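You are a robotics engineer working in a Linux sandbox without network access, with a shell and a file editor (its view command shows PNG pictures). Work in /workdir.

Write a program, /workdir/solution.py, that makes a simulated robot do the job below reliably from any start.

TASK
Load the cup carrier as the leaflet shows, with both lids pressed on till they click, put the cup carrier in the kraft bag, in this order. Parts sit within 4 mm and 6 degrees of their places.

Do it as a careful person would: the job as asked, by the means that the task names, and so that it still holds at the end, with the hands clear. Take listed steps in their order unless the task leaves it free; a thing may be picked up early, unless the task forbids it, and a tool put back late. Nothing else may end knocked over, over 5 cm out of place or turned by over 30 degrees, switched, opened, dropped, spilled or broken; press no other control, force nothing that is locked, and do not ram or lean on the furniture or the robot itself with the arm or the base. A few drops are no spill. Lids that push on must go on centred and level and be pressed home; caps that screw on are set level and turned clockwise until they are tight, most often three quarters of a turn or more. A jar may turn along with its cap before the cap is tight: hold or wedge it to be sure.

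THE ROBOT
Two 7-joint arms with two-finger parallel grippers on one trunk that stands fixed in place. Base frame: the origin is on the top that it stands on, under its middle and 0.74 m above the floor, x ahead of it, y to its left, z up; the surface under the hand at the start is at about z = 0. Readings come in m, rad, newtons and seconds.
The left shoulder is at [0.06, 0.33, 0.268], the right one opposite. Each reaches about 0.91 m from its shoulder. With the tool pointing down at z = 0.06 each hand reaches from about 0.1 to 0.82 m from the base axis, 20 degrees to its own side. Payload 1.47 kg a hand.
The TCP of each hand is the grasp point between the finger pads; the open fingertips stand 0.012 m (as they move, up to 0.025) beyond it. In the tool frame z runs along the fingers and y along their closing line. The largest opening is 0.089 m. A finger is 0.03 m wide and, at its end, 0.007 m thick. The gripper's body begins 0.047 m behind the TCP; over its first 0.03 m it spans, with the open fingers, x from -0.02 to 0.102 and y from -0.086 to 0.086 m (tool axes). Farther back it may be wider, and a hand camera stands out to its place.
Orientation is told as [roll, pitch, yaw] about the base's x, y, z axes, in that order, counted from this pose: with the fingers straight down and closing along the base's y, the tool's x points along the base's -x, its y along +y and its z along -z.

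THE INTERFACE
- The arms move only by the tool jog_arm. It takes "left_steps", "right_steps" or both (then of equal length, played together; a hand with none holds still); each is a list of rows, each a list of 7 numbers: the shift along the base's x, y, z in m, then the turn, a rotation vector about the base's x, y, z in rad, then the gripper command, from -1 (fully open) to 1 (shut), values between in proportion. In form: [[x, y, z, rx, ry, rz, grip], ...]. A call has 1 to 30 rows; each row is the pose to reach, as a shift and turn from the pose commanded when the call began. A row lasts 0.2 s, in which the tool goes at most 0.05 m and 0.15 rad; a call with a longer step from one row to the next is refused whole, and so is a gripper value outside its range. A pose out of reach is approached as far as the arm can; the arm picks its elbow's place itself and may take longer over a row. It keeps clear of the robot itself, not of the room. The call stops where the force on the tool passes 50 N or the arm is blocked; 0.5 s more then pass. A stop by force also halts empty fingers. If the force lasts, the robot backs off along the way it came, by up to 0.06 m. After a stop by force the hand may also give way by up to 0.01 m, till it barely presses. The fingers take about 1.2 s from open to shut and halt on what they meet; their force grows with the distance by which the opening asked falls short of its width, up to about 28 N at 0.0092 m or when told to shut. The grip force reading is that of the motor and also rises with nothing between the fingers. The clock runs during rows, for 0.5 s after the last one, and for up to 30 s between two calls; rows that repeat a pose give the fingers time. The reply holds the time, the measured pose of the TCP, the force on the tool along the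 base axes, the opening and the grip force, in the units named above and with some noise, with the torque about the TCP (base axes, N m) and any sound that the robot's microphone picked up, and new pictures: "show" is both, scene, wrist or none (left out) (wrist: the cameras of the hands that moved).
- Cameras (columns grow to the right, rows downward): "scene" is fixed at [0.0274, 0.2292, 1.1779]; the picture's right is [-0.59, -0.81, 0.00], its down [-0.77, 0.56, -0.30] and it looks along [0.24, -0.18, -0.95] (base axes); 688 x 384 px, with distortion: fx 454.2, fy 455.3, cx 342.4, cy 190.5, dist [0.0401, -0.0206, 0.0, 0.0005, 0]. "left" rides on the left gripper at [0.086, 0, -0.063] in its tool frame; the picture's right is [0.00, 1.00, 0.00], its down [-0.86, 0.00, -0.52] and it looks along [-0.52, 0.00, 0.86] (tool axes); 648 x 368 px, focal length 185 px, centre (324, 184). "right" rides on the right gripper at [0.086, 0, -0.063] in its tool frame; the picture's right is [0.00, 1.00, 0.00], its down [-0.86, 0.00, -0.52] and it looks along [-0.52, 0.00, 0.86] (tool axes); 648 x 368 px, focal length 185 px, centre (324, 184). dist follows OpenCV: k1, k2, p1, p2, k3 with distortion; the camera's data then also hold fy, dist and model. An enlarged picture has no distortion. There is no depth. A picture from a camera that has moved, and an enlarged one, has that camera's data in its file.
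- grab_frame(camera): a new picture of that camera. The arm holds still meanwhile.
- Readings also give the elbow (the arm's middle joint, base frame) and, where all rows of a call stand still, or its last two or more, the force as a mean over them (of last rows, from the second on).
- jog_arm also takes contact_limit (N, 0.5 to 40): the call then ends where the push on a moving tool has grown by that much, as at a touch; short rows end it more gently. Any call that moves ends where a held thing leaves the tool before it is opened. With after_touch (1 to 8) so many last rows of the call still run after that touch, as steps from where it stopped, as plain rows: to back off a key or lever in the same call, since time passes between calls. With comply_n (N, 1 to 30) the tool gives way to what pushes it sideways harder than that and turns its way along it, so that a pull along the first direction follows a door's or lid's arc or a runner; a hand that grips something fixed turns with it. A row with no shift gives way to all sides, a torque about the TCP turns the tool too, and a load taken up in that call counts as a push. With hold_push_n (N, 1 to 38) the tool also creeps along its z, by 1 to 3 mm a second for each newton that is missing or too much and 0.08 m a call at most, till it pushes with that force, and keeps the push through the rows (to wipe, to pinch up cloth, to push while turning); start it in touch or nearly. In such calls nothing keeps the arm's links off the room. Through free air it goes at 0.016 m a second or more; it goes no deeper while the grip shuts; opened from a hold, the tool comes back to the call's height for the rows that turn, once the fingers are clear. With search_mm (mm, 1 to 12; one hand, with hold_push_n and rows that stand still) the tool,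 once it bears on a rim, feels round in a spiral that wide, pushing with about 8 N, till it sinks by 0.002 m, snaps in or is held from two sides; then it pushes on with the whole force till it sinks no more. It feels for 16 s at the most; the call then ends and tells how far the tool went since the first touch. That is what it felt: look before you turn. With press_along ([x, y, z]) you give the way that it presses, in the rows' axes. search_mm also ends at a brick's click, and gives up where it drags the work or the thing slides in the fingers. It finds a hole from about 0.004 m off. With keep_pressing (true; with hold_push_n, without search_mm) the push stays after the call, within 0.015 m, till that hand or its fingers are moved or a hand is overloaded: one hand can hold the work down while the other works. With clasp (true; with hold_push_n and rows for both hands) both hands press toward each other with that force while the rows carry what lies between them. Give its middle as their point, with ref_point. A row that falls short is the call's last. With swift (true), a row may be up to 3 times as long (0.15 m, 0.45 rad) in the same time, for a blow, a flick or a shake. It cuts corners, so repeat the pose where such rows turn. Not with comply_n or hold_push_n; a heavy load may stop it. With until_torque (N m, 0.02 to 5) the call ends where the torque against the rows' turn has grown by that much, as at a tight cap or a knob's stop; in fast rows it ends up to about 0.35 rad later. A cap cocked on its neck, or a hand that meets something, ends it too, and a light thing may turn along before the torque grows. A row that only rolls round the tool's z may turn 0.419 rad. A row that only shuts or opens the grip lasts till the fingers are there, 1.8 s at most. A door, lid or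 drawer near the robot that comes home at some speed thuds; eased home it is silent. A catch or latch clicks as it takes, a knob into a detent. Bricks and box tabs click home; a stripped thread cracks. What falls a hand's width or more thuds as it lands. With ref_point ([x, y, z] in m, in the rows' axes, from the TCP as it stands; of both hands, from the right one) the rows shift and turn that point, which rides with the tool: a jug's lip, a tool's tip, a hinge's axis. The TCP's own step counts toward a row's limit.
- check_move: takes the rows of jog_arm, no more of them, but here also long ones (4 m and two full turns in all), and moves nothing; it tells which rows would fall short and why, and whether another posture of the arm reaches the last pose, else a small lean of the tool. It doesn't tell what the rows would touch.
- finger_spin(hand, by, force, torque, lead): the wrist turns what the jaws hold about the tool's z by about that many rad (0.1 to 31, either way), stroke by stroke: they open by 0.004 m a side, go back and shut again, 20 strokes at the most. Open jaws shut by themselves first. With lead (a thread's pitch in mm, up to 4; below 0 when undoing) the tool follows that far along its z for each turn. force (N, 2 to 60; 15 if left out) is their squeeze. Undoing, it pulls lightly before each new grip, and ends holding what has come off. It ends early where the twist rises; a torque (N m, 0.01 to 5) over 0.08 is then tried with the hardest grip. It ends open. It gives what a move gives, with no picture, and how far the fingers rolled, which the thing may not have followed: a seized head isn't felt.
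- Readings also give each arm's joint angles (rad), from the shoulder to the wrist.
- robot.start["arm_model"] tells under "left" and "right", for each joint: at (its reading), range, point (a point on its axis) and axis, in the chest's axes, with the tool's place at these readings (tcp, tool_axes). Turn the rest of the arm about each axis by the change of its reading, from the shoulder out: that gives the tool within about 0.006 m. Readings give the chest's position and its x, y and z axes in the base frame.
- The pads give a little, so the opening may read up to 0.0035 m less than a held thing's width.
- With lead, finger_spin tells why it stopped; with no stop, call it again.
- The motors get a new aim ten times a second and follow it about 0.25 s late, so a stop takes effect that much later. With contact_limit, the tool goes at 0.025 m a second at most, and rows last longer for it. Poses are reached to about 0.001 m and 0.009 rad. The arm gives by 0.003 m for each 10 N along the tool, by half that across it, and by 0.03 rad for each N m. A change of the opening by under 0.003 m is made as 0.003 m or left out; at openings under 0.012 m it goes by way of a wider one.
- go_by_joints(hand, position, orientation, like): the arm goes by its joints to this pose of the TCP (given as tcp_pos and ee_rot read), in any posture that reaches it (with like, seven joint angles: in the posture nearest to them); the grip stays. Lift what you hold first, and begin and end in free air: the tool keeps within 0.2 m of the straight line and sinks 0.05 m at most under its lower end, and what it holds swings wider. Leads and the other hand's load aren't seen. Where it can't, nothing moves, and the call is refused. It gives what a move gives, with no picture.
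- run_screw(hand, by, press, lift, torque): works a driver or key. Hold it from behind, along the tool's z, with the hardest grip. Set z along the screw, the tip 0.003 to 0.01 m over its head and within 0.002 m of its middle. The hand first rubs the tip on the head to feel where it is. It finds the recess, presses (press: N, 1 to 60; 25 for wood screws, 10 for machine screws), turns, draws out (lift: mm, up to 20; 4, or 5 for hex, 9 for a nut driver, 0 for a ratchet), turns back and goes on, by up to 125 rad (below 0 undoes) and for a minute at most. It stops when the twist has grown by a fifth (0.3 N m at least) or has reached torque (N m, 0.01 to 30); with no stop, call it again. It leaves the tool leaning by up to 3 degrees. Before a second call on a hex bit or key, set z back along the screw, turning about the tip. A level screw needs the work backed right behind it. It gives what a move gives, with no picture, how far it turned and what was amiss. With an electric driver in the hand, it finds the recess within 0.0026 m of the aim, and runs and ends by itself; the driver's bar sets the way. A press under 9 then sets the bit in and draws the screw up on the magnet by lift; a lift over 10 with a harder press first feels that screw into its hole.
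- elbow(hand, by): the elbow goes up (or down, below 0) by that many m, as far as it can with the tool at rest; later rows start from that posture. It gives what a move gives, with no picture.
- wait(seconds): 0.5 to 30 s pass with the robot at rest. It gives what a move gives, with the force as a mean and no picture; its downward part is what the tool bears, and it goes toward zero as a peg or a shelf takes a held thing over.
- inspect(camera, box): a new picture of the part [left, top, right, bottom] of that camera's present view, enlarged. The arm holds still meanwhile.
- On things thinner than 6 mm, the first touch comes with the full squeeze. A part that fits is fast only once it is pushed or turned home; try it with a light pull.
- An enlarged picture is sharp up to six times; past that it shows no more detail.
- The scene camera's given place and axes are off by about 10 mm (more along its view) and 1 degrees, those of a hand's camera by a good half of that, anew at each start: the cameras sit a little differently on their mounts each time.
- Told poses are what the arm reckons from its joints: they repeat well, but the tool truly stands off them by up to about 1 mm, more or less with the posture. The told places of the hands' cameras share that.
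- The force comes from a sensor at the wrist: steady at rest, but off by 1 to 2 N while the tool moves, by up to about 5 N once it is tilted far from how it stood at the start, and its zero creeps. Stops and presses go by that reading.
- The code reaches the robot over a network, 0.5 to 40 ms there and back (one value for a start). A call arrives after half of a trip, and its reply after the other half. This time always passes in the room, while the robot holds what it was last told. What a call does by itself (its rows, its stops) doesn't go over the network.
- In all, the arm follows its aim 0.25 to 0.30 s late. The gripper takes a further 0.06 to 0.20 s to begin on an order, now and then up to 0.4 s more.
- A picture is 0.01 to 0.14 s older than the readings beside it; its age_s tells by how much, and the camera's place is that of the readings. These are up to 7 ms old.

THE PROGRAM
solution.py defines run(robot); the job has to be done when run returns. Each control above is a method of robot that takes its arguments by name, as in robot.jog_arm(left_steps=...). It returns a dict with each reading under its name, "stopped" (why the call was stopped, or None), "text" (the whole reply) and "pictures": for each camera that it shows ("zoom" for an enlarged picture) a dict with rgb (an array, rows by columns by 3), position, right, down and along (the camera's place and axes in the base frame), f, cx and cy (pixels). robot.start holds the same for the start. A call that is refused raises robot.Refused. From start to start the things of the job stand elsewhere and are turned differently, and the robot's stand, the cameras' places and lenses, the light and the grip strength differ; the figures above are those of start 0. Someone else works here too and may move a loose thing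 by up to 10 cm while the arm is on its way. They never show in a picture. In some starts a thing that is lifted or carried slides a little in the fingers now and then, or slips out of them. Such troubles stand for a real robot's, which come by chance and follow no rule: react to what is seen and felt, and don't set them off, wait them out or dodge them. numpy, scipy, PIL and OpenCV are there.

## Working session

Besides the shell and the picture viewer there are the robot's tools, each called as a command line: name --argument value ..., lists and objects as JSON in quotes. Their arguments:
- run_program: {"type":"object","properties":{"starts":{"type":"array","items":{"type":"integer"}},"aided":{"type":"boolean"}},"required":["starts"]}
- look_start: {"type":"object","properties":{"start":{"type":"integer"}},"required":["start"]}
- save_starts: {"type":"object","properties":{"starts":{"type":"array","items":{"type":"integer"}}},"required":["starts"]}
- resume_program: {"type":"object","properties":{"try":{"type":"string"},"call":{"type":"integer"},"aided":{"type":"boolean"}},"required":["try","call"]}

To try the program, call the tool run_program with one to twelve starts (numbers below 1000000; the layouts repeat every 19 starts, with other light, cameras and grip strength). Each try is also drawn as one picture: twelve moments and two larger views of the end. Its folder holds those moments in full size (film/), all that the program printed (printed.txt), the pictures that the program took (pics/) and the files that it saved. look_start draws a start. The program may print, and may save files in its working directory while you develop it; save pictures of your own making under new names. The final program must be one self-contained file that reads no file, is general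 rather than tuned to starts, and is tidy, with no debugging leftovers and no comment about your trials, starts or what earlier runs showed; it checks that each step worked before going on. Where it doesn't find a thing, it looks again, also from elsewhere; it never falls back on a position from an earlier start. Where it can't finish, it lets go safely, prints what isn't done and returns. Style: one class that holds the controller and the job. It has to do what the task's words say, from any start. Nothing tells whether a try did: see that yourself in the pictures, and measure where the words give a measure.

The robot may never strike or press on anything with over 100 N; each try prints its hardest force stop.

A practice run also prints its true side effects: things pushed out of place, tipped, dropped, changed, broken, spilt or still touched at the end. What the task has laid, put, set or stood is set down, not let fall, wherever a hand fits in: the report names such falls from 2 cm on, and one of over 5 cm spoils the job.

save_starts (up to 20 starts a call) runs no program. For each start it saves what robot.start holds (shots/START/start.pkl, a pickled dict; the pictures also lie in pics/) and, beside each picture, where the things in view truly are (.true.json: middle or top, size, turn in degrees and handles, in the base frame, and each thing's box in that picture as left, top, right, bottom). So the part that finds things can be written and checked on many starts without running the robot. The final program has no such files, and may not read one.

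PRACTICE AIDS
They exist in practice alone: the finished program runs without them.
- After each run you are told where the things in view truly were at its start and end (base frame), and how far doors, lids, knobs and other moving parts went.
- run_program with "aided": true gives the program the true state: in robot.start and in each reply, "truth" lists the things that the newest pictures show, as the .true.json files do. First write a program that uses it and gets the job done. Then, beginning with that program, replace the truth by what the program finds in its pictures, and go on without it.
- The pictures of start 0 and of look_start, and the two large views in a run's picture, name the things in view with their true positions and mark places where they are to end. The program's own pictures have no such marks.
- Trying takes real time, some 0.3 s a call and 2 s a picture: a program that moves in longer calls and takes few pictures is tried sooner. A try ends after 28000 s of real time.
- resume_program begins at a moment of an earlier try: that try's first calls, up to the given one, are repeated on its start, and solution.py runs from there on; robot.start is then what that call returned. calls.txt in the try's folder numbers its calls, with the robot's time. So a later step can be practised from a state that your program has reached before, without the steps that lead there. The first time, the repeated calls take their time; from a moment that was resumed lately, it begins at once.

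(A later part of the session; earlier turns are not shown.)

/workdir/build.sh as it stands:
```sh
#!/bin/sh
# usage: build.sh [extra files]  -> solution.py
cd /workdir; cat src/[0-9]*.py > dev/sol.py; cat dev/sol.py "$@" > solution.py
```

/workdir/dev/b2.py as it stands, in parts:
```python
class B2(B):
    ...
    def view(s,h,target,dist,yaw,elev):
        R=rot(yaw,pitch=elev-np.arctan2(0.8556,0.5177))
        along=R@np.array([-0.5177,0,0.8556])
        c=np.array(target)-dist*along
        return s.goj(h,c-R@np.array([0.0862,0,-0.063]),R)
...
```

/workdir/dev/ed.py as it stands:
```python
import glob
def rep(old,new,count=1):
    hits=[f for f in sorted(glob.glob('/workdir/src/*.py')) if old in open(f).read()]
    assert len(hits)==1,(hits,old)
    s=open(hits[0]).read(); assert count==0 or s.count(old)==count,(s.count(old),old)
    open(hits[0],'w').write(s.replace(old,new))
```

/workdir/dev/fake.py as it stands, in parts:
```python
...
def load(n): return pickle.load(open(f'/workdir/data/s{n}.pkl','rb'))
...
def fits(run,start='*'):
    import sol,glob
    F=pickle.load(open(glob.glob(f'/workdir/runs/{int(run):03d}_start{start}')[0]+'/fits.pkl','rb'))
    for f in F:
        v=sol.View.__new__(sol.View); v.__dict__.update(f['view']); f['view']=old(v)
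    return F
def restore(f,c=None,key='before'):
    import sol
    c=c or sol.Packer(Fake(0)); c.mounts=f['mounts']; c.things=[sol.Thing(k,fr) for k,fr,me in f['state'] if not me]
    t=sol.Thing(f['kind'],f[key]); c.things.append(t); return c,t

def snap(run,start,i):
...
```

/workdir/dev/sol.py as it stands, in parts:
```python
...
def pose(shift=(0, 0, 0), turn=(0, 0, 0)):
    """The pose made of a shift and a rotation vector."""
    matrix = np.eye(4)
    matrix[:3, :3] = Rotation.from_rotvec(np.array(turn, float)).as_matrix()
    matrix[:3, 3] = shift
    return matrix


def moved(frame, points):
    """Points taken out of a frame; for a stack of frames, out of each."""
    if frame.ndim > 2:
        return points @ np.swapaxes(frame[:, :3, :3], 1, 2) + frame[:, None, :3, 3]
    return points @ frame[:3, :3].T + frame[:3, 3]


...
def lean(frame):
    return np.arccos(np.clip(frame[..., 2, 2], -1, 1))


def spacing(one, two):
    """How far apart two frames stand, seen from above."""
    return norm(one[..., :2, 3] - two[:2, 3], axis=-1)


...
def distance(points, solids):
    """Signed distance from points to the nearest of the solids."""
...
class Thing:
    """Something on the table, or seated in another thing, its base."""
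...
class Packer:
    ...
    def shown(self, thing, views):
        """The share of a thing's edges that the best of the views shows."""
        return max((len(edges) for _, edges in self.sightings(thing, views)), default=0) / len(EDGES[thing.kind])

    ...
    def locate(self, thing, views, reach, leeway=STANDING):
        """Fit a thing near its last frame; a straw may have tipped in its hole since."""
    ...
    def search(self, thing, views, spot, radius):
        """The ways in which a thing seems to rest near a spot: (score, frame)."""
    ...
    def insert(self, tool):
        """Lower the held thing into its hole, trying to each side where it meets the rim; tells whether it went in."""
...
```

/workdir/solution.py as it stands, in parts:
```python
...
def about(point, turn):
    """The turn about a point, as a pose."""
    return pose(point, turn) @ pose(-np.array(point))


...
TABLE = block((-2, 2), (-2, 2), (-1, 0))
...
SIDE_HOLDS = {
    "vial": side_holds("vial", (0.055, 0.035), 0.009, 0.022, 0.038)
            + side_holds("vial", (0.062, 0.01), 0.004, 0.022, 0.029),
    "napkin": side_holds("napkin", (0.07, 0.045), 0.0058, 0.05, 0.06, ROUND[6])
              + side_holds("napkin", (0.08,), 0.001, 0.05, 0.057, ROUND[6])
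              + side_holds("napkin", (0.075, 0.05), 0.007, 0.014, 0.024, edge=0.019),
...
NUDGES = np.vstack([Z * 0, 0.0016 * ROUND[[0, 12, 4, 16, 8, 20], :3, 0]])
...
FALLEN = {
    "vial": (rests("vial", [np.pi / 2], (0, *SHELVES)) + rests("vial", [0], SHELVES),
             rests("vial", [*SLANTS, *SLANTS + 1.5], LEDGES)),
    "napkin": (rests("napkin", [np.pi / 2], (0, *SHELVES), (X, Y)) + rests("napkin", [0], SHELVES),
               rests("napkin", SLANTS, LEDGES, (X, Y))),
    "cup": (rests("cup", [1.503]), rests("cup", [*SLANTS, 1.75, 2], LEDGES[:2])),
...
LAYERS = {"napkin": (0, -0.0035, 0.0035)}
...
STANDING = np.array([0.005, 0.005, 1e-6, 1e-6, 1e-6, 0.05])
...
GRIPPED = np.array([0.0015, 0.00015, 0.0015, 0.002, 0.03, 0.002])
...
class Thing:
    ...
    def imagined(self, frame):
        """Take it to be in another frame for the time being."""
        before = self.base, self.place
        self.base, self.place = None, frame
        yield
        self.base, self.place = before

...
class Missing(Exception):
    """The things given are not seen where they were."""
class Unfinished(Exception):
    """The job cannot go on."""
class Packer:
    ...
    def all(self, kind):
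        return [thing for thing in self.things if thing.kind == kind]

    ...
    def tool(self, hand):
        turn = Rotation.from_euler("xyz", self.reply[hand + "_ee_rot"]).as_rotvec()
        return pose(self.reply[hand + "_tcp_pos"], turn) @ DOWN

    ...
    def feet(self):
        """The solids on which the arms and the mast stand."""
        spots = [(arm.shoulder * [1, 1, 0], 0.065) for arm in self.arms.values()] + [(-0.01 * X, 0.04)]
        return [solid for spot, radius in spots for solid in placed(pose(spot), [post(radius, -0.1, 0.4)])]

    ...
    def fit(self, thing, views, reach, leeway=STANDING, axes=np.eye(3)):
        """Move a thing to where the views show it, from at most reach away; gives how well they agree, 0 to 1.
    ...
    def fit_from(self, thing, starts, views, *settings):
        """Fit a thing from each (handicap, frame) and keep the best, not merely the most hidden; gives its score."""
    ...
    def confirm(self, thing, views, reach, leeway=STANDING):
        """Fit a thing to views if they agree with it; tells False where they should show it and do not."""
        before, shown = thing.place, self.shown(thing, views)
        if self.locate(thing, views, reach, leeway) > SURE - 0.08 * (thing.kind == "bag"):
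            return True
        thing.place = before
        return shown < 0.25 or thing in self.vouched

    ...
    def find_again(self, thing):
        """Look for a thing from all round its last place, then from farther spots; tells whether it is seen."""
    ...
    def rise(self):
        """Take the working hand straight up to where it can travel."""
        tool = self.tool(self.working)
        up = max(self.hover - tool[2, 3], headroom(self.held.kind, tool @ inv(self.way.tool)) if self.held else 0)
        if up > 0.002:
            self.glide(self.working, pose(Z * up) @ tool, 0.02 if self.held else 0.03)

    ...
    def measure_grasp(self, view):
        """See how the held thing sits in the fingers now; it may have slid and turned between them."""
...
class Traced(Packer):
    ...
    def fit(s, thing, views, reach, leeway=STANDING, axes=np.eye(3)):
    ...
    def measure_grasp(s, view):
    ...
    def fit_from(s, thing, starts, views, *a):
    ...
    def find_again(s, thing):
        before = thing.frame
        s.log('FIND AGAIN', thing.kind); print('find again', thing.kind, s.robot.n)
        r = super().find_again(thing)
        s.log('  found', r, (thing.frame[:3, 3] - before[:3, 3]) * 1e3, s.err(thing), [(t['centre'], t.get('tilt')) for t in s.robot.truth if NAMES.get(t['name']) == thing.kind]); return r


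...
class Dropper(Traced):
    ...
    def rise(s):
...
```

```bash
cd /workdir && awk '$1>=255 && $1<=610' runs/077_start133/trace.txt | grep -v wide | cut -c1-230 | head -100
```

```text
 256   372    fit#88 zoom cup q 0.95 n 173 d [-1.2 -0.4  1.4] [ 0.1  0.1 -0. ] err [-0.9 -0.3  1.9] tilt 0.1/0
 256   372   done [-52.6 -18.2  13.4] lean 0.1
 256   372   snap#7 advance cup
 256   372 TAKE cup left lean 0 margins 1.00 0.81 [176.2 114.9   0. ] -> carrier
 261   377    fit#93 zoom cup q 0.90 n 165 d [-0.1 -0.2  1.1] [-0.   0.  -0.3] err [-0.  -0.5  0.6] tilt 0.0/0
 265   381    fit#97 zoom cup q 0.88 n 195 d [-0.1 -0.4  0.6] [-0.  0. -0.] err [ 0.  -0.2  0.1] tilt 0.0/0
 269   394 FORCED DROP cup [193.7  75.3 215.1]
 270   395    jog_arm None ['heard: thud'] [191.3 106.9 332. ] [0.2, 0.1, -0.1] 0.0732
 272   398   MISSING ['cup']
 272   398 FIND AGAIN cup
 292   415   snap#8 search cup
 292   415   search 0.75 (array([222.8,  60.6,  22.4]), '86') 8s
 292   415   found True [ 46.7 -54.5  22.4] err [ 0.3 -0.7  0.3] tilt 86.1/86 [([0.212, -0.156, 0.069], 0), ([0.274, 0.036, 0.026], 86)]
 292   415   snap#9 advance cup
 292   415 TAKE cup left lean 49 margins 1.00 0.74 [222.8  60.6  22.4] -> carrier
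 297   444    fit#103 zoom cup q 0.73 n 106 d [-0.1 -0.1  0.8] [ 0.   0.  -0.2] err [ 0.3 -0.5  1.1] tilt 86.1/86
 301   448    fit#107 zoom cup q 0.78 n 102 d [-0.  -0.1  0.2] [ 0.   0.  -0.1] err [ 0.5 -0.6  0.5] tilt 86.1/86
 304   454 PUT cup carrier width 0.0587
 309   461    fit#109 zoom carrier q 0.70 n 87 d [-0.3 -0.  -0.3] [ 0.   0.  -0.1] err [ 1.  -0.1 -0.8] tilt 0.0/0
 310   461    fit#110 HELD cup q 0.24 d [0. 0. 0.] [0. 0. 0.] err [28.7  5.4 -8.4] tilt 0.1/31
 313   467    jog_arm stopped in row 11 (left hand): the force on the tool changed by as much as was asked; the commanded pose now l [] [ 328.5 -185.8  128.8] [-0.3, 0.5, -2.4] 0.0585
 318   471    fit#112 zoom cup q 0.17 n 170 d [-0.1  0.2  0.1] [ 0.8  0.8 -0. ] err [-47.9  73.7  43.6] tilt 1.1/86
 318   471   MISSING ['cup']
 318   471 FIND AGAIN cup
 342   499   snap#10 search cup
 342   499   search 0.53 (array([ 154.2, -157. ,   12.3]), '9') 8s
 362   523   snap#11 search cup
 362   523   search 0.54 (array([ 157.5, -153.7,   11.4]), '7') 11s
 362   523   found False [ 0. -0.  0.] err [-47.8  73.6  43.5] tilt 0.0/86 [([0.171, -0.151, 0.069], 0), ([0.358, -0.263, 0.026], 86)]
 362   523   snap#12 advance lid
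 362   523 TAKE lid right lean 0 margins 1.00 0.78 [406.1  26.3   0. ] -> cup
 366   542   MISSING ['carrier']
 366   542 FIND AGAIN carrier
 386   560   snap#13 search carrier
 386   560   search 0.50 (array([ 224.5, -161.7,   -0. ]), '0') 1s
 386   560 FIND AGAIN cup
 406   576   snap#14 search cup
 406   576   search 0.00 False 7s
 426   600   snap#15 search cup
 426   600   search 0.00 False 14s
 426   600   found False [ 0. -0. -0.] err [ 89.1 -51.8   0.5] tilt 0.0/0 [([0.171, -0.151, 0.069], 0), ([0.358, -0.263, 0.026], 86)]
 426   600   snap#16 advance lid
 426   600 TAKE lid right lean 0 margins 1.00 0.78 [405.2  26.5   0. ] -> cup
 431   621    fit#119 zoom lid q 0.70 n 121 d [ 0.3 -0.  -0.2] [ 0. -0.  0.] err [-0.5 -0.6 -0.2] tilt 0.0/0
 435   624    fit#121 zoom lid q 0.68 n 125 d [0.2 0.3 0.4] [ 0. -0. -0.] err [-0.5 -0.7  0.4] tilt 0.0/0
 438   630 FORCED DROP lid [405.4  25.8  89. ]
 439   631    jog_arm None ['heard: thud'] [428.2  48.7 121.1] [-0.1, -0.3, -0.1] 0.0673
 441   634   MISSING ['lid']
 442   635 FIND AGAIN lid
 467   664   snap#17 search lid
 467   664   search 0.69 (array([418.2,  26.4,   0. ]), '0') 10s
 467   664   found True [12.9  0.2 -0. ] err [ 0.2 -0.6  0. ] tilt 0.0/0 [([0.418, 0.027, 0.01], 0), ([0.007, 0.131, 0.01], 0)]
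 467   664   snap#18 advance lid
 467   664 TAKE lid left lean 0 margins 1.00 0.78 [418.2  26.4   0. ] -> cup
 472   682    fit#125 zoom lid q 0.72 n 121 d [-0.  -0.  -0.9] [ 0. -0.  0.] err [ 0.1 -0.4 -0.9] tilt 0.0/0
 476   685    fit#127 zoom lid q 0.68 n 125 d [ 0.4 -0.3  0.5] [-0. -0. -0.] err [ 0.4 -0.8  0.5] tilt 0.0/0
 479   692 PUT lid cup width 0.0525
 483   695    fit#129 zoom cup q 0.20 n 151 d [-0.2 -1.2  0. ] [-1.8 -0.6  0. ] err [ 88.9 -53.    0.5] tilt 1.9/0
 484   695    fit#130 HELD lid q 0.58 d [ 0.3  0.2 -0.3] [-0.   0.5 -0. ] err [ 0.2 -0.8  0.2] tilt 0.4/0
 491   705    jog_arm None [] [ 260.4 -202.5  118.6] [0.0, 0.3, -0.2] 0.0525
 493   706   NOT IN [ 259.7 -202.9  122.2] lean 0.2
 493   706   MISSING []
 494   708   snap#19 advance lid
 494   708 PUT lid cup width 0.0525
 498   712    fit#132 zoom cup q 0.92 n 133 d [ 0.1 -0.4  0.2] [-0.5  0.  -0. ] err [-0.4 -0.8  0.7] tilt 0.4/0
 499   712    fit#133 HELD lid q 0.64 d [-0.1  0.1 -0.4] [ 0.   0.7 -0. ] err [ 0.5 -0.4  1.2] tilt 0.8/0
 506   722    jog_arm None ['heard: snap'] [ 171.5 -154.3  154.9] [-1.2, 4.8, 21.9] 0.0525
 513   727    fit#135 zoom lid q 0.72 n 125 d [0.3 0.9 0.3] [ 0.1 -0.7  0. ] err [-0.1 -0.6  0.5] tilt 0.9/0
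 513   727   done [ -0.1   1.  110.3] lean 0.7
 513   727   snap#20 advance lid
 513   727 TAKE lid right lean 0 margins 0.80 0.78 [  6.4 130.5   0. ] -> cup
 523   748    fit#137 zoom lid q 0.68 n 121 d [ 0.2  0.1 -0.9] [-0. -0.  0.] err [-0.5 -1.2 -0.9] tilt 0.0/0
 527   751    fit#139 zoom lid q 0.67 n 125 d [0.3 0.3 0.5] [ 0. -0. -0.] err [-0.5 -0.9  0.5] tilt 0.0/0
 530   759 PUT lid cup width 0.0525
 534   762    fit#141 zoom cup q 0.19 n 145 d [ 1.2 -1.1 -0.2] [-1.1 -1.1  0. ] err [ 90.1 -53.8   0.3] tilt 1.5/0
 534   762   MISSING ['cup']
 534   762 FIND AGAIN cup
 554   778   snap#21 search cup
 554   778   search 0.00 False 7s
 571   800   snap#22 search cup
 571   800   search 0.00 False 9s
 571   800   found False [0. 0. 0.] err [ 88.9 -52.7   0.5] tilt 0.0/0 [([0.171, -0.151, 0.069], 0), ([0.358, -0.263, 0.026], 86)]
 571   800   snap#23 advance lid
 571   800 PUT lid cup width 0.0525
 575   813    fit#143 zoom cup q 0.20 n 151 d [ 1.3 -1.1 -0.3] [-0.9 -1.8  0. ] err [ 90.7 -53.7   0.2] tilt 2.0/0
 576   813    fit#144 HELD lid q 0.53 d [ 1.3  0.2 -0.8] [-0.   0.3 -0. ] err [-0.   0.1  0.8] tilt 0.2/0
 583   823    jog_arm None [] [ 258.2 -203.2  117.6] [-0.3, -0.2, 0.2] 0.0525
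 585   824   NOT IN [ 259.8 -203.5  121.8] lean 0.1
 585   824   MISSING []
 586   826   snap#24 advance lid
 586   826 PUT lid cup width 0.0525
 590   831    fit#147 zoom cup q 0.20 n 147 d [-1.1  2.4 -0.3] [ 2.6  0.5 -0. ] err [ 88.  -50.5   0.2] tilt 2.6/0
 591   831    fit#148 HELD lid q 0.63 d [-0.7 -0.2 -0.6] [0.  0.7 0. ] err [ 0.2 -0.5  0.6] tilt 0.6/0
 598   841    jog_arm None [] [ 260.7 -205.2  118.1] [-0.4, 0.0, 0.4] 0.0525
 600   842   NOT IN [ 260.6 -204.2  122.8] lean 0.1
 600   842   MISSING ['cup']
 601   844 FIND AGAIN cup
```

View /workdir/runs/077_start133/film.png

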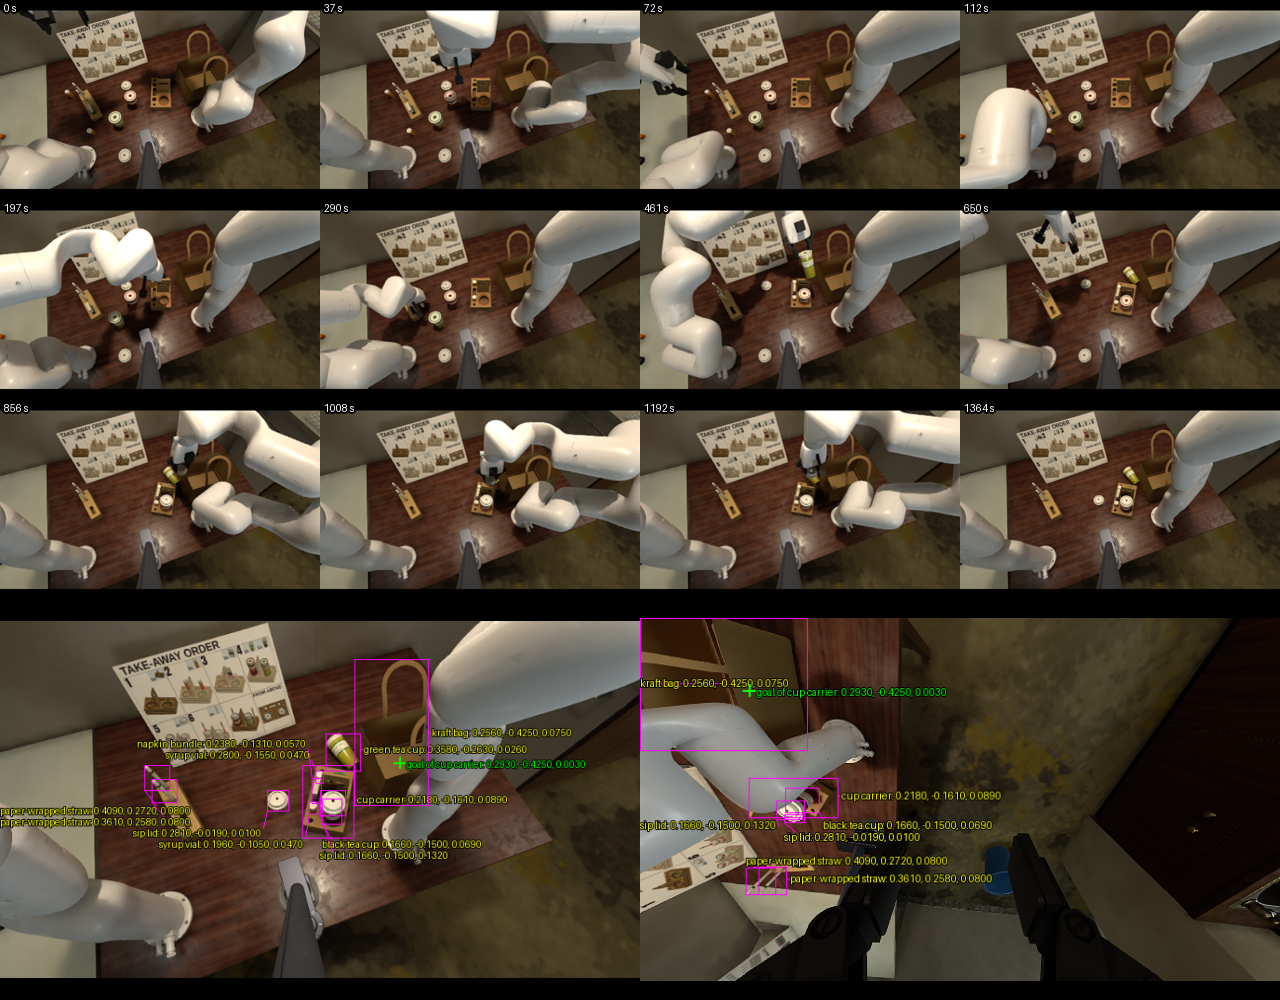

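```bash
cd /workdir && cat > /tmp/t51.py <<'EOF'
import sys,glob,pickle; sys.path.insert(0,'dev')
from fake import *; from sol import *
for i in (10,11,14,15,21):
    c,S=snap(77,133,i); t=c.things[S['thing']]; V=S['views']
    print(i,'spot',S['spot'],len(V),[(x['centre'],x.get('tilt')) for x in S['truth'] if 'bag' in x['name'] or 'green' in x['name'] or 'carrier' in x['name']])
    for o in c.things:
        if not o.base and o.kind!='leaflet' and spacing(o.frame,pose((*S['spot'],0)))<0.35:
            b=o.frame; q=c.locate(o,V,0.006); d=(o.frame-b)[:2,3]*1e3; o.frame=b; q2=c.locate(o,V,0.02); d2=(o.frame-b)[:2,3]*1e3; o.frame=b
            print('   ',o.kind,b[:2,3],'shown %.2f q %.2f'%(c.shown(o,V),q),d,'q %.2f'%q2,d2)
    P=c.possible; c.possible=lambda *a: True
    R=c.search(t,V,S['spot'],S['radius']); c.things.remove(t)
    for sc,f in sorted(R,key=lambda e:-e[0])[:4]:
        x=Thing('cup',f); print('   found %.2f'%sc,moved(f,Z*0.0575),'%.0f'%np.degrees(lean(f)),P(x,False),{o.kind:round(distance(x.points,o.solids).min(),4) for o in c.things if distance(x.points,o.solids).min()<0})
EOF
python3 /tmp/t51.py; grep -h HELD runs/07[3-7]_*/trace.txt | awk '{k=$5; q=$7; n[k]++; if (q<0.45) print k,q,$0}' | sort -k1,1 -k2,2n | cut -c1-170 | head -70
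```

```text
10 spot [ 0.31  -0.189] 10 [([0.224, -0.161, 0.089], 0), ([0.358, -0.263, 0.026], 86), ([0.256, -0.425, 0.075], None)]
    bag [ 0.256 -0.411] shown 0.80 q 0.29 [-0.586  2.73 ] q 0.60 [ -2.999 -14.259]
    carrier [ 0.267 -0.156] shown 0.45 q 0.09 [ 1.285 -1.919] q 0.09 [-0.316 -8.131]
    lid [0.406 0.026] shown 0.65 q 0.59 [0.141 0.62 ] q 0.59 [0.148 0.667]
   found 0.81 [ 0.358 -0.263  0.026] 86 False {'bag': np.float64(-0.0043)}
   found 0.76 [ 0.358 -0.263  0.027] 86 False {'bag': np.float64(-0.0044)}
   found 0.76 [ 0.358 -0.263  0.027] 86 False {'bag': np.float64(-0.0041)}
   found 0.76 [ 0.358 -0.263  0.027] 86 False {'bag': np.float64(-0.0038)}
11 spot [ 0.31  -0.189] 16 [([0.224, -0.161, 0.089], 0), ([0.358, -0.263, 0.026], 86), ([0.256, -0.425, 0.075], None)]
    bag [ 0.256 -0.411] shown 0.84 q 0.35 [-1.816  2.029] q 0.33 [-2.579 -3.434]
    carrier [ 0.267 -0.156] shown 0.41 q 0.07 [0.91  0.334] q 0.07 [ 0.054 -2.396]
    lid [0.406 0.026] shown 0.65 q 0.55 [-0.039  0.554] q 0.54 [-0.045  0.725]
   found 0.76 [ 0.358 -0.263  0.026] 86 False {'bag': np.float64(-0.0045)}
   found 0.72 [ 0.358 -0.263  0.026] 86 False {'bag': np.float64(-0.0037)}
   found 0.72 [ 0.358 -0.263  0.026] 86 False {'bag': np.float64(-0.0042)}
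   found 0.72 [ 0.358 -0.263  0.026] 86 False {'bag': np.float64(-0.0034)}
14 spot [ 0.26  -0.203] 10 [([0.224, -0.161, 0.089], 0), ([0.358, -0.263, 0.026], 86), ([0.256, -0.425, 0.075], None)]
    bag [ 0.256 -0.411] shown 0.79 q 0.38 [-2.431  1.023] q 0.39 [-2.794 -3.467]
    carrier [ 0.225 -0.162] shown 0.47 q 0.63 [-0.057 -0.241] q 0.63 [-0.058 -0.24 ]
    lid [0.405 0.027] shown 0.65 q 0.54 [1.112 0.876] q 0.54 [1.112 0.879]
   found 0.74 [ 0.358 -0.263  0.026] 86 False {'bag': np.float64(-0.0044)}
   found 0.69 [ 0.358 -0.263  0.027] 86 False {'bag': np.float64(-0.0036)}
   found 0.69 [ 0.358 -0.263  0.027] 86 False {'bag': np.float64(-0.0042)}
   found 0.69 [ 0.358 -0.263  0.027] 86 False {'bag': np.float64(-0.0039)}
15 spot [ 0.26  -0.203] 16 [([0.224, -0.161, 0.089], 0), ([0.358, -0.263, 0.026], 86), ([0.256, -0.425, 0.075], None)]
    bag [ 0.256 -0.411] shown 0.81 q 0.35 [-2.669  0.863] q 0.37 [-2.832 -2.431]
    carrier [ 0.225 -0.162] shown 0.39 q 0.67 [-0.116 -0.394] q 0.67 [-0.116 -0.393]
    lid [0.405 0.027] shown 0.65 q 0.56 [0.284 0.221] q 0.55 [0.289 0.272]
   found 0.71 [ 0.358 -0.263  0.026] 86 False {'bag': np.float64(-0.0045)}
   found 0.66 [ 0.358 -0.263  0.027] 86 False {'bag': np.float64(-0.004)}
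   found 0.66 [ 0.358 -0.263  0.027] 86 False {'bag': np.float64(-0.0042)}
   found 0.66 [ 0.358 -0.263  0.027] 86 False {'bag': np.float64(-0.0045)}
21 spot [ 0.26  -0.204] 10 [([0.224, -0.162, 0.089], 0), ([0.358, -0.263, 0.026], 86), ([0.256, -0.425, 0.075], None)]
    bag [ 0.256 -0.411] shown 0.76 q 0.31 [-2.204  1.612] q 0.63 [ -2.345 -14.702]
    carrier [ 0.224 -0.163] shown 0.37 q 0.65 [0.239 0.152] q 0.65 [0.242 0.16 ]
    lid [ 0.23  -0.164] shown 0.59 q 0.21 [-0.093 -0.53 ] q 0.23 [-2.996 -1.738]
   found 0.65 [ 0.358 -0.263  0.026] 86 False {'bag': np.float64(-0.0043)}
   found 0.60 [ 0.358 -0.263  0.027] 86 False {'bag': np.float64(-0.0042)}
   found 0.60 [ 0.358 -0.263  0.027] 86 False {'bag': np.float64(-0.0033)}
   found 0.60 [ 0.358 -0.263  0.027] 86 False {'bag': np.float64(-0.0036)}
cup 0.24  310   461    fit#110 HELD cup q 0.24 d [0. 0. 0.] [0. 0. 0.] err [28.7  5.4 -8.4] tilt 0.1/31
lid 0.38  859  1178    fit#175 HELD lid q 0.38 d [-0.  -0.1  0. ] [ 0.  -0.4  0. ] err [-0.8  0.3  0.3] tilt 0.4/1
lid 0.40  710   986    fit#158 HELD lid q 0.40 d [ 0.  -0.2 -0.2] [ 0.  -0.3  0. ] err [-0.3 -0.2  0.5] tilt 0.4/1
lid 0.41  303   470    fit#97 HELD lid q 0.41 d [ 0.3 -0.1 -0.2] [0.  0.2 0. ] err [ 0.3  0.3 -0.3] tilt 0.2/0
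lid 0.44  394   564    fit#149 HELD lid q 0.44 d [ 1.  -0.2  1.1] [0.  0.5 0. ] err [1.1 0.7 1.1] tilt 0.5/0
vial 0.38  113   168    fit#9 HELD vial q 0.38 d [-0.3  0.  -0.1] [-0.  -0.4  0. ] err [ 0.3 -0.2  0.5] tilt 0.7/0
vial 0.42  139   201    fit#26 HELD vial q 0.42 d [ 0.9  0.  -0.6] [ 0.  -0.4 -0. ] err [ 0.2 -0.3  0.8] tilt 0.4/1
vial 0.43  114   173    fit#12 HELD vial q 0.43 d [ 0.   0.1 -1.2] [ 0.  -0.2 -0. ] err [0.1 0.9 0.9] tilt 0.3/0
```

```bash
cd /workdir && cat > /tmp/e3.py <<'EOF'
import sys; sys.path[:0]=['/workdir/dev']
from ed import rep
rep('''        # A thing that is propped up may have one end in a hole.
        sunk = np.mean(distance(points, solids) < -0.004) > 0.3 * propped or distance(cores, solids).min() < 0.003
        return borne and above_table and not sunk
''','''        # A thing may have nudged its neighbour, and one that is propped up may have an end in a hole.
        sunk = np.mean(distance(points, solids) < -0.004) > (0.3 if propped else 0.06)
        return borne and above_table and not sunk and distance(cores, solids).min() > 0.003
''')
rep('''        slides, turns = (0, 0.004, 0.008, 0.012), (0, -0.06, 0.06, -0.14, 0.14, -0.25, 0.25)
        starts = [(3 * slide + 6 * abs(aside) + 0.15 * abs(turn) + 0.08 * bool(slide or aside or turn),
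                   pose(aside * np.cross(axes[:, 1], Z) - slide * Z) @ about(pinch, axes[:, 1] * turn) @ before)
                  for slide, aside, turn in product(slides, LAYERS.get(thing.kind, [0]), turns)]
        settings = views, 0.003, GRIPPED, axes
        if self.fit(thing, *settings) > 0.7 or self.fit_from(thing, starts, *settings) > 0.22:
            self.way.tool = inv(thing.frame) @ view.tool
''','''        score = self.fit(thing, views, 0.003, GRIPPED, axes)
        for enough, widest in ((0.7, 0.3), (0.33, 1.2)):
            if score < enough:
                turns = [turn for turn in np.union1d(TWISTS, -TWISTS) if abs(turn) < widest]
                starts = [(3 * slide + 6 * abs(aside) + 0.15 * abs(turn) + 0.08 * bool(slide or aside or turn),
                           pose(aside * np.cross(axes[:, 1], Z) - slide * Z) @ about(pinch, axes[:, 1] * turn) @ before)
                          for slide, aside, turn in product(SLIDES, LAYERS.get(thing.kind, [0]), turns)]
                score = self.fit_from(thing, starts, views, 0.003, GRIPPED, axes)
        if score > 0.22:
            self.way.tool = inv(thing.frame) @ view.tool
''')
rep('''# How freely a fit may shift''','''# From how far down and how far turned between the fingers a fit of a held thing may begin.
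SLIDES, TWISTS = (0, 0.004, 0.008, 0.012), np.r_[0, 0.06, 0.14, np.arange(0.25, 1.2, 0.1)]
# How freely a fit may shift''')
rep('''    def search(self, thing, views, spot, radius):
        """The ways in which a thing seems to rest near a spot: (score, frame)."""
''','''    def check_holders(self, part, views):
        """See that the carrier and the stand have stayed, or what is in them could be taken for a lost part."""
        for holder in self.all("carrier") + self.all("stand"):
            if part.kind in FALLEN and not holder.base and holder is not self.held:
                with holder.imagined(holder.frame):
                    stayed = self.confirm(holder, views, 0.006)
                if not stayed:
                    raise Missing(holder, part)

    def search(self, thing, views, spot, radius):
        """The ways in which a thing seems to rest near a spot: (score, frame)."""
''')
rep('''            stays = self.locate(thing, views, 0.006)
            found +=''','''            self.check_holders(thing, views)
            stays = self.locate(thing, views, 0.006)
            found +=''')
rep('''        while True:
            try:
                self.rise()
                if not missing:
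                    return
                thing = missing.pop(0)
                before, needed = thing.frame, thing is part or thing.kind in ("carrier", "bag")
                if not self.find_again(thing) and needed and not thing.base:
                    raise Unfinished(f"a {thing.kind} is nowhere to be seen")
''','''        for _ in range(16):
            try:
                self.rise()
                if not missing:
                    return
                thing = missing.pop(0)
                before, needed = thing.frame, thing is part or thing.kind in ("carrier", "bag")
                if not self.find_again(thing):
                    if needed and not thing.base:
                        raise Unfinished(f"a {thing.kind} is nowhere to be seen")
                    print(f"A {thing.kind} is not seen where it was left.")
''')
rep('''                missing += more.args
''','''                missing = list(dict.fromkeys([*more.args, *missing]))
''')
EOF
python3 /tmp/e3.py; ./build.sh; awk 'length>120' solution.py
cat > /tmp/t52.py <<'EOF'
import sys,glob,pickle,time; sys.path.insert(0,'dev')
from fake import *; from sol import *
for i in (10,14):
    c,S=snap(77,133,i); t=c.things[S['thing']]; V=S['views']
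    try: c.check_holders(t,V); print('holders ok')
    except Missing as m: print('missing',[x.kind for x in m.args])
    for sc,f in sorted(c.search(t,V,S['spot'],S['radius']),key=lambda e:-e[0])[:2]: print(i,'%.2f'%sc,moved(f,Z*0.0575))
f=fits(77,133)[110]; c,t=restore(f); v=f['view']
c.held=t; c.working=v.hand; way=[w for w in SIDE_HOLDS['cup'] if abs(w.point[2]-0.098)<1e-6][0]
c.way=SimpleNamespace(tool=inv(f['before'])@v.tool,point=way.point,width=way.width,gripped=f['gripped'])
c.check_grip=lambda:None; c.close_up=lambda *a:v
t0=time.time(); c.measure_grasp(v); print(time.time()-t0, np.degrees(lean(t.frame)), moved(t.frame,Z*0.0575), [x['centre'] for x in f['truth'] if 'green' in x['name']], c.fit(t,[v],0.003,GRIPPED,v.tool[:3,:3]))
# holders in all stored searches
for p in sorted(glob.glob('runs/07[3-7]*/snaps.pkl')):
    r,s=p[5:-10].split('_start')
    for i,S in enumerate(pickle.load(open(p,'rb'))):
        if not S['tag'].startswith('search'): continue
        c,S=snap(r,s,i); o=[]
        for h in c.all('carrier')+c.all('stand'):
            if not h.base and h is not c.held and c.things[S['thing']].kind in FALLEN:
                sh=c.shown(h,S['views']); q=c.locate(h,S['views'],0.006)
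                if sh>0.25 and q<0.42: o.append('%s shown %.2f q %.2f'%(h.kind,sh,q))
        if o: print(r,s,i,S['tag'],o)
EOF
python3 /tmp/t52.py
```

```text
missing ['carrier', 'cup']
10 0.53 [ 0.163 -0.154  0.069]
10 0.39 [ 0.159 -0.133  0.068]
holders ok
1.0374438762664795 30.9318889060908 [ 0.282 -0.196  0.256] [[0.281, -0.196, 0.256]] 0.8479667261300105
077 133 10 search cup ['carrier shown 0.45 q 0.09']
077 133 11 search cup ['carrier shown 0.41 q 0.07']
```

```bash
cd /workdir && cat > /tmp/e4.py <<'EOF'
import sys; sys.path[:0]=['/workdir/dev']
from ed import rep
rep('''        bearers = [solid for other in self.things if other.kind != "leaflet" for solid in other.solids] + self.feet()
        solids = bearers + [solid for leaflet in self.all("leaflet") for solid in leaflet.solids]
        points, cores = thing.points, np.array([at[:3, 3] for at, _, _ in thing.solids])
        borne = distance(points[points[:, 2] < points[:, 2].min() + 0.005], bearers + [TABLE]).min() < 0.006
''','''        def all_but(kind):
            return [solid for other in self.things if other.kind != kind for solid in other.solids] + self.feet()

        points, cores = thing.points, np.array([at[:3, 3] for at, _, _ in thing.solids])
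        borne = distance(points[points[:, 2] < points[:, 2].min() + 0.005], all_but("leaflet") + [TABLE]).min() < 0.006
''')
rep('''        # A thing may have nudged its neighbour, and one that is propped up may have an end in a hole.
        sunk = np.mean(distance(points, solids) < -0.004) > (0.3 if propped else 0.06)
        return borne and above_table and not sunk and distance(cores, solids).min() > 0.003
''','''        # The bag gives way to what falls against it, and a thing that is propped up may have one end in a hole.
        solids = all_but("bag" if lean(thing.frame) > 0.15 else None)
        sunk = np.mean(distance(points, solids) < -0.004) > 0.3 * propped or distance(cores, solids).min() < 0.003
        return borne and above_table and not sunk
''')
EOF
python3 /tmp/e4.py; ./build.sh; awk 'length>120' solution.py; python3 - <<'EOF'
import sys,glob,pickle,time; sys.path.insert(0,'dev')
from fake import *; from sol import *
for i in (10,14):
    c,S=snap(77,133,i); t=c.things[S['thing']]; V=S['views']
    for sc,f in sorted(c.search(t,V,S['spot'],S['radius']),key=lambda e:-e[0])[:2]: print(i,'%.2f'%sc,moved(f,Z*0.0575))
EOF
cat > /tmp/t53.py <<'EOF'
import sys,glob,pickle,time; sys.path.insert(0,'dev')
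from fake import *; from sol import *
# bag fits: plain vs multi-start, also with the belief set off by 14 mm
rng=np.random.default_rng(0); R=[]
for p in sorted(glob.glob('runs/07[367]*/fits.pkl')):
    r,s=p[5:-9].split('_start'); F=[f for f in fits(r,s) if f['kind']=='bag']
    for f in F[-2:]:
        T=[x for x in f['truth'] if x['name']=='kraft bag']
        c,t=restore(f); row=[]
        a=rng.uniform(0,6.3)
        for off in (0,0.014):
            for multi in (0,1):
                b=f['after']@pose((off*np.cos(a),off*np.sin(a),0)); t.frame=b
                q=c.fit_from(t,[(0.05*bool(n.any()),b@pose(8*n)) for n in NUDGES[:7 if multi else 1]],[f['view']],0.006,STANDING)
                row+=[q,spacing(t.frame,f['after'])*1e3]
        R.append(row); print(r,s,f['call'],np.round(row,2), T and ((f['after'][:2,3]-T[0]['centre'][:2])*1e3).round())
EOF
python3 /tmp/t53.py
```

```text
10 0.81 [ 0.358 -0.263  0.026]
10 0.76 [ 0.358 -0.263  0.027]
14 0.74 [ 0.358 -0.263  0.026]
14 0.69 [ 0.358 -0.263  0.027]
073 158 413 [ 0.68  0.1   0.68  0.1   0.23 14.27  0.63  0.08] [-2. -1.]
073 158 418 [ 0.69  0.09  0.69  0.09  0.46 13.26  0.46 13.26] [-2. -0.]
073 159 453 [ 0.63  0.01  0.63  0.01  0.51 12.37  0.58  0.01] [-2. -0.]
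073 159 464 [ 0.62  0.03  0.62  0.03  0.52 12.53  0.57  0.06] [-2. -1.]
073 160 530 [ 0.56  0.33  0.56  0.33  0.38 10.9   0.52  0.38] [-1.  0.]
073 160 535 [ 0.62  0.13  0.62  0.13  0.26 14.9   0.6   0.34] [-2.  1.]
073 161 381 [ 0.61  0.03  0.61  0.03  0.34 15.86  0.55  0.04] [-1. -1.]
073 161 386 [ 0.74  0.01  0.74  0.01  0.46 15.32  0.65  0.05] [-1. -1.]
073 162 384 [ 0.68  0.01  0.68  0.01  0.55 14.11  0.63  0.02] [-3. -1.]
073 162 389 [ 0.64  0.81  0.64  0.81  0.29 15.54  0.43 18.78] [-2. -1.]
073 163 388 [ 0.55  0.02  0.55  0.02  0.22 14.97  0.49  0.04] [-3. -1.]
073 163 393 [ 0.63  1.46  0.63  1.46  0.45 12.82  0.57  0.08] [-2. -1.]
073 164 476 [ 0.57  0.09  0.57  0.09  0.21 16.01  0.52  0.01] [-2.  2.]
073 164 481 [ 0.69  0.06  0.69  0.06  0.49 16.84  0.64  0.1 ] [-1. -1.]
073 165 509 [ 0.8   0.12  0.8   0.12  0.51 14.88  0.76  0.02] [-0. -1.]
073 165 514 [ 0.61  0.96  0.61  0.96  0.31 11.33  0.58  1.11] [-0. -2.]
073 166 419 [ 0.55  0.07  0.55  0.07  0.25 14.41  0.49  0.08] [-3.  0.]
073 166 430 [ 0.52  0.4   0.52  0.4   0.53 16.14  0.53 16.14] [-2.  0.]
073 167 382 [ 0.84  0.    0.84  0.    0.42 14.38  0.79  0.  ] [-2. -1.]
073 167 387 [ 0.61  0.01  0.61  0.01  0.36 13.49  0.54  0.26] [-2. -0.]
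073 168 391 [ 0.81  0.01  0.81  0.01  0.62 17.04  0.75  0.01] [-3.  1.]
073 168 396 [ 0.66  0.03  0.66  0.03  0.35 16.41  0.63  0.23] [-3.  1.]
073 169 518 [ 0.8   0.02  0.8   0.02  0.4  14.47  0.75  0.01] [-1. -2.]
073 169 523 [ 0.7   0.01  0.7   0.01  0.2  12.67  0.65  0.02] [-3. -1.]
076 156 378 [ 0.78  0.02  0.78  0.02  0.28 15.45  0.74  0.01] [-0.  0.]
076 156 383 [ 0.7   0.01  0.7   0.01  0.3  14.83  0.65  0.06] [-1. -2.]
076 157 391 [ 0.72  2.71  0.72  2.71  0.54 13.97  0.67  2.7 ] [-4.  1.]
076 157 402 [ 0.77  1.89  0.77  1.89  0.61 17.82  0.69  2.22] [-3.  1.]
076 175 432 [ 0.54  0.55  0.54  0.55  0.25 15.56  0.46  0.82] [-3. -2.]
076 175 437 [ 0.59  0.05  0.59  0.05  0.24 15.82  0.52  0.03] [-4. -4.]
077 133 924 [ 0.46  0.11  0.46  0.11  0.68 15.22  0.68 15.22] [ 0. 15.]
077 133 976 [ 0.48  1.11  0.59 17.08  0.24 15.68  0.45  7.21] [ 0. 18.]
077 134 619 [ 0.75  0.06  0.75  0.06  0.28 14.9   0.69  0.51] [-3.  1.]
077 134 630 [ 0.62  0.07  0.62  0.07  0.55 14.07  0.58  0.38] [-3. -0.]
077 135 592 [ 0.58  0.06  0.58  0.06  0.5  14.38  0.52  0.14] [-2. -1.]
077 135 597 [ 0.4   0.17  0.4  12.08  0.36 12.93  0.4   2.09] [-1. -2.]
077 136 564 [ 0.77  0.05  0.77  0.05  0.6  16.17  0.7   0.01] [-1. -0.]
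077 136 569 [ 0.7   0.07  0.7   0.07  0.27 13.87  0.66  0.06] [-1. -0.]
077 137 664 [ 0.64  1.28  0.64  1.28  0.42 10.94  0.61  1.24] [-0. -0.]
077 137 675 [ 0.68  0.32  0.68  0.32  0.26 12.62  0.61  0.36] [ 2. -0.]
077 138 708 [ 0.6   0.17  0.6   0.17  0.49 14.06  0.56  0.65] [-1. -5.]
077 138 713 [ 0.78  0.01  0.78  0.01  0.2  12.64  0.73  0.02] [-0. -1.]
077 147 674 [ 0.61  0.4   0.61  0.4   0.29 15.68  0.55  0.64] [-3. -0.]
077 147 679 [ 0.56  0.31  0.56  0.31  0.36 13.88  0.5   1.81] [-4. -0.]
077 151 661 [ 0.72  0.06  0.72  0.06  0.54 14.21  0.64  0.14] [-1.  0.]
077 151 672 [ 0.62  0.04  0.62  0.04  0.24 14.    0.49  2.76] [-4.  1.]
```

```bash
cd /workdir && grep -l "FIND AGAIN bag" runs/*/trace.txt | tr '\n' ' '; grep -h -A12 "FIND AGAIN bag" runs/0[5-7]*/trace.txt | grep found | cut -c1-150; grep -h -A8 "FIND AGAIN \(carrier\|stand\)" runs/0[5-7]*/trace.txt | grep "found" | cut -c1-110 | head -20
cat > /tmp/t54.py <<'EOF'
import sys,glob,pickle,time; sys.path.insert(0,'dev')
from fake import *; from sol import *
rng=np.random.default_rng(0); R=[]
for p in sorted(glob.glob('runs/07[367]*/fits.pkl')):
    r,s=p[5:-9].split('_start'); F=[f for f in fits(r,s) if f['kind']=='bag']
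    if s=='133': continue
    for f in F[-2:]:
        c,t=restore(f); row=[]; V=[f['view']]
        for off in (0,0.014,0.03,0.07):
            a=rng.uniform(0,6.3)
            b=f['after']@pose((off*np.cos(a),off*np.sin(a),0),Z*rng.normal()*off); t.frame=b
            q=c.locate(t,V,0.006); e=spacing(t.frame,f['after'])*1e3; t0=time.time()
            sc,fr=max(c.search(t,V,b[:2,3],0.12),key=lambda e:e[0],default=(0,b))
            row.append('%.2f/%2.0f %.2f/%2.0f'%(q,e,sc,spacing(fr,f['after'])*1e3))
        print(r,s,' | '.join(row),'%.1fs'%(time.time()-t0))
EOF
python3 /tmp/t54.py
```

```text
runs/014_start0/trace.txt  197   281   found True [ 0.2  0.1 -0. ] err [-0.8  0.5 -0.5] tilt 0.0/0 [([0.325, -0.205, 0.089], 0)]
 357   445   found True [ 0.1 -0.4 -0. ] err [ 0.3  1.  -0.5] tilt 0.0/0 [([0.229, 0.076, 0.089], 0)]
 220   313   found True [-21.9  33.9   0. ] err [-0.   0.7 -0.5] tilt 0.0/0 [([0.243, 0.047, 0.089], 0)]
 149   197   found True [-0.5 -0.   0. ] err [-0.  -0.4 -0.5] tilt 0.0/0 [([0.228, 0.124, 0.089], 0)]
 198   276   found True [-1.6 -1.  -0. ] err [ 0.1  0.6 -0.5] tilt 0.0/0 [([0.322, -0.207, 0.089], 0)]
 199   276   REFUSED go_by_joints it found no way there; nothing moved
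 372   506   found True [-0.3 -0.6 -0. ] err [-0.4  0.6 -0.5] tilt 0.0/0 [([0.148, -0.124, 0.089], 0)]
 449   617   found True [ 1.6  3.  -0. ] err [-0.6 -0.8 -0.5] tilt 0.0/0 [([0.203, -0.156, 0.089], 0)]
 484   662   found True [1.2 0.6 0. ] err [-0.8 -0.9 -0.5] tilt 0.0/0 [([0.204, -0.155, 0.089], 0)]
 426   600   found False [ 0. -0. -0.] err [ 89.1 -51.8   0.5] tilt 0.0/0 [([0.171, -0.151, 0.069], 0), ([0.35
073 158 0.68/ 0 0.68/ 0 | 0.50/14 0.68/ 0 | 0.32/26 0.67/ 0 | 0.19/70 0.67/ 0 0.0s
073 158 0.69/ 0 0.35/ 9 | 0.28/15 0.36/ 8 | 0.21/31 0.00/30 | 0.26/70 0.00/70 0.0s
073 159 0.63/ 0 0.63/ 0 | 0.28/13 0.64/ 0 | 0.37/30 0.62/ 0 | 0.20/70 0.64/ 0 0.0s
073 159 0.62/ 0 0.62/ 0 | 0.49/12 0.62/ 0 | 0.34/30 0.61/ 0 | 0.31/71 0.62/ 0 0.0s
073 160 0.56/ 0 0.58/ 0 | 0.51/16 0.57/ 0 | 0.49/31 0.55/ 0 | 0.20/70 0.57/ 0 0.0s
073 160 0.62/ 0 0.41/37 | 0.26/16 0.41/37 | 0.27/30 0.41/37 | 0.21/70 0.41/37 0.0s
073 161 0.61/ 0 0.61/ 0 | 0.44/17 0.60/ 0 | 0.27/27 0.60/ 0 | 0.19/70 0.60/ 0 0.0s
073 161 0.74/ 0 0.00/ 0 | 0.39/13 0.00/14 | 0.29/33 0.00/30 | 0.17/71 0.53/11 0.0s
073 162 0.68/ 0 0.68/ 0 | 0.37/14 0.68/ 0 | 0.30/29 0.68/ 0 | 0.23/71 0.68/ 0 0.0s
073 162 0.64/ 1 0.00/ 0 | 0.51/16 0.00/14 | 0.36/27 0.00/30 | 0.22/70 0.00/70 0.0s
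073 163 0.55/ 0 0.00/ 0 | 0.54/15 0.00/14 | 0.23/30 0.00/30 | 0.19/70 0.00/70 0.0s
073 163 0.63/ 1 0.62/ 2 | 0.27/14 0.62/ 2 | 0.52/31 0.62/ 2 | 0.28/70 0.62/ 2 0.0s
073 164 0.57/ 0 0.46/20 | 0.34/11 0.38/14 | 0.39/30 0.37/14 | 0.15/69 0.47/20 0.0s
073 164 0.69/ 0 0.00/ 0 | 0.52/13 0.00/14 | 0.32/29 0.00/30 | 0.26/68 0.00/70 0.0s
073 165 0.80/ 0 0.00/ 0 | 0.54/15 0.00/14 | 0.28/32 0.00/30 | 0.17/71 0.00/70 0.0s
073 165 0.61/ 1 0.63/ 1 | 0.43/14 0.63/ 1 | 0.28/32 0.63/ 1 | 0.18/71 0.63/ 1 0.0s
073 166 0.55/ 0 0.53/ 0 | 0.42/17 0.53/ 0 | 0.20/30 0.37/ 9 | 0.35/72 0.37/ 9 0.0s
073 166 0.52/ 0 0.52/16 | 0.46/14 0.49/ 0 | 0.28/32 0.49/ 1 | 0.34/72 0.00/70 0.0s
073 167 0.84/ 0 0.65/18 | 0.53/14 0.63/18 | 0.28/30 0.63/18 | 0.22/70 0.65/18 0.0s
073 167 0.61/ 0 0.59/ 0 | 0.43/14 0.00/14 | 0.24/29 0.00/30 | 0.25/70 0.00/70 0.0s
073 168 0.81/ 0 0.66/18 | 0.61/13 0.66/18 | 0.42/29 0.66/18 | 0.31/70 0.65/18 0.1s
073 168 0.66/ 0 0.66/14 | 0.21/13 0.66/ 0 | 0.26/31 0.66/14 | 0.18/71 0.66/ 0 0.0s
073 169 0.80/ 0 0.00/ 0 | 0.55/13 0.00/14 | 0.26/28 0.00/30 | 0.25/71 0.00/70 0.0s
073 169 0.70/ 0 0.71/ 0 | 0.31/17 0.71/ 0 | 0.29/28 0.71/ 0 | 0.16/72 0.71/ 0 0.0s
076 156 0.78/ 0 0.00/ 0 | 0.53/14 0.00/14 | 0.47/29 0.58/19 | 0.20/70 0.58/19 0.0s
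076 156 0.70/ 0 0.70/ 0 | 0.26/13 0.70/ 0 | 0.26/30 0.70/ 0 | 0.23/71 0.70/ 0 0.1s
076 157 0.72/ 3 0.00/ 0 | 0.44/16 0.00/14 | 0.20/29 0.00/30 | 0.19/67 0.00/70 0.1s
076 157 0.77/ 2 0.00/ 0 | 0.32/17 0.00/14 | 0.25/32 0.00/30 | 0.15/71 0.00/70 0.1s
076 175 0.54/ 1 0.51/ 1 | 0.50/14 0.51/ 1 | 0.30/31 0.50/ 1 | 0.28/70 0.52/ 1 0.0s
076 175 0.59/ 0 0.59/ 0 | 0.13/13 0.59/ 0 | 0.25/31 0.58/ 0 | 0.29/69 0.59/ 0 0.0s
077 134 0.75/ 0 0.75/ 0 | 0.32/14 0.75/ 0 | 0.30/31 0.75/ 0 | 0.31/73 0.00/70 0.0s
077 134 0.62/ 0 0.58/14 | 0.41/13 0.54/14 | 0.47/27 0.58/14 | 0.27/70 0.55/14 0.0s
077 135 0.58/ 0 0.58/ 0 | 0.39/15 0.59/ 0 | 0.24/29 0.58/ 0 | 0.23/69 0.57/ 0 0.1s
077 135 0.40/ 0 0.00/ 0 | 0.42/14 0.00/14 | 0.28/30 0.00/30 | 0.35/69 0.00/70 0.0s
077 136 0.77/ 0 0.00/ 0 | 0.39/14 0.00/14 | 0.28/28 0.00/30 | 0.30/70 0.00/70 0.0s
077 136 0.70/ 0 0.70/ 0 | 0.29/16 0.69/ 0 | 0.23/30 0.70/ 0 | 0.39/72 0.70/ 0 0.0s
077 137 0.64/ 1 0.65/ 1 | 0.27/15 0.70/ 6 | 0.48/30 0.65/ 1 | 0.23/70 0.71/ 6 0.0s
077 137 0.68/ 0 0.68/ 0 | 0.32/13 0.68/ 0 | 0.33/32 0.68/ 0 | 0.13/70 0.68/ 0 0.0s
077 138 0.60/ 0 0.36/ 9 | 0.49/14 0.41/ 6 | 0.30/29 0.36/ 9 | 0.25/69 0.44/ 6 0.0s
077 138 0.78/ 0 0.00/ 0 | 0.48/13 0.00/14 | 0.51/31 0.00/30 | 0.14/71 0.00/70 0.1s
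077 147 0.61/ 0 0.00/ 0 | 0.26/14 0.39/30 | 0.17/31 0.33/29 | 0.26/71 0.40/30 0.0s
077 147 0.56/ 0 0.00/ 0 | 0.44/14 0.00/14 | 0.44/32 0.59/ 2 | 0.19/72 0.00/70 0.1s
077 151 0.72/ 0 0.71/ 0 | 0.52/13 0.72/ 0 | 0.40/30 0.71/ 0 | 0.28/67 0.71/ 0 0.0s
077 151 0.62/ 0 0.00/ 0 | 0.42/14 0.00/14 | 0.31/30 0.00/30 | 0.24/71 0.47/14 0.0s
```

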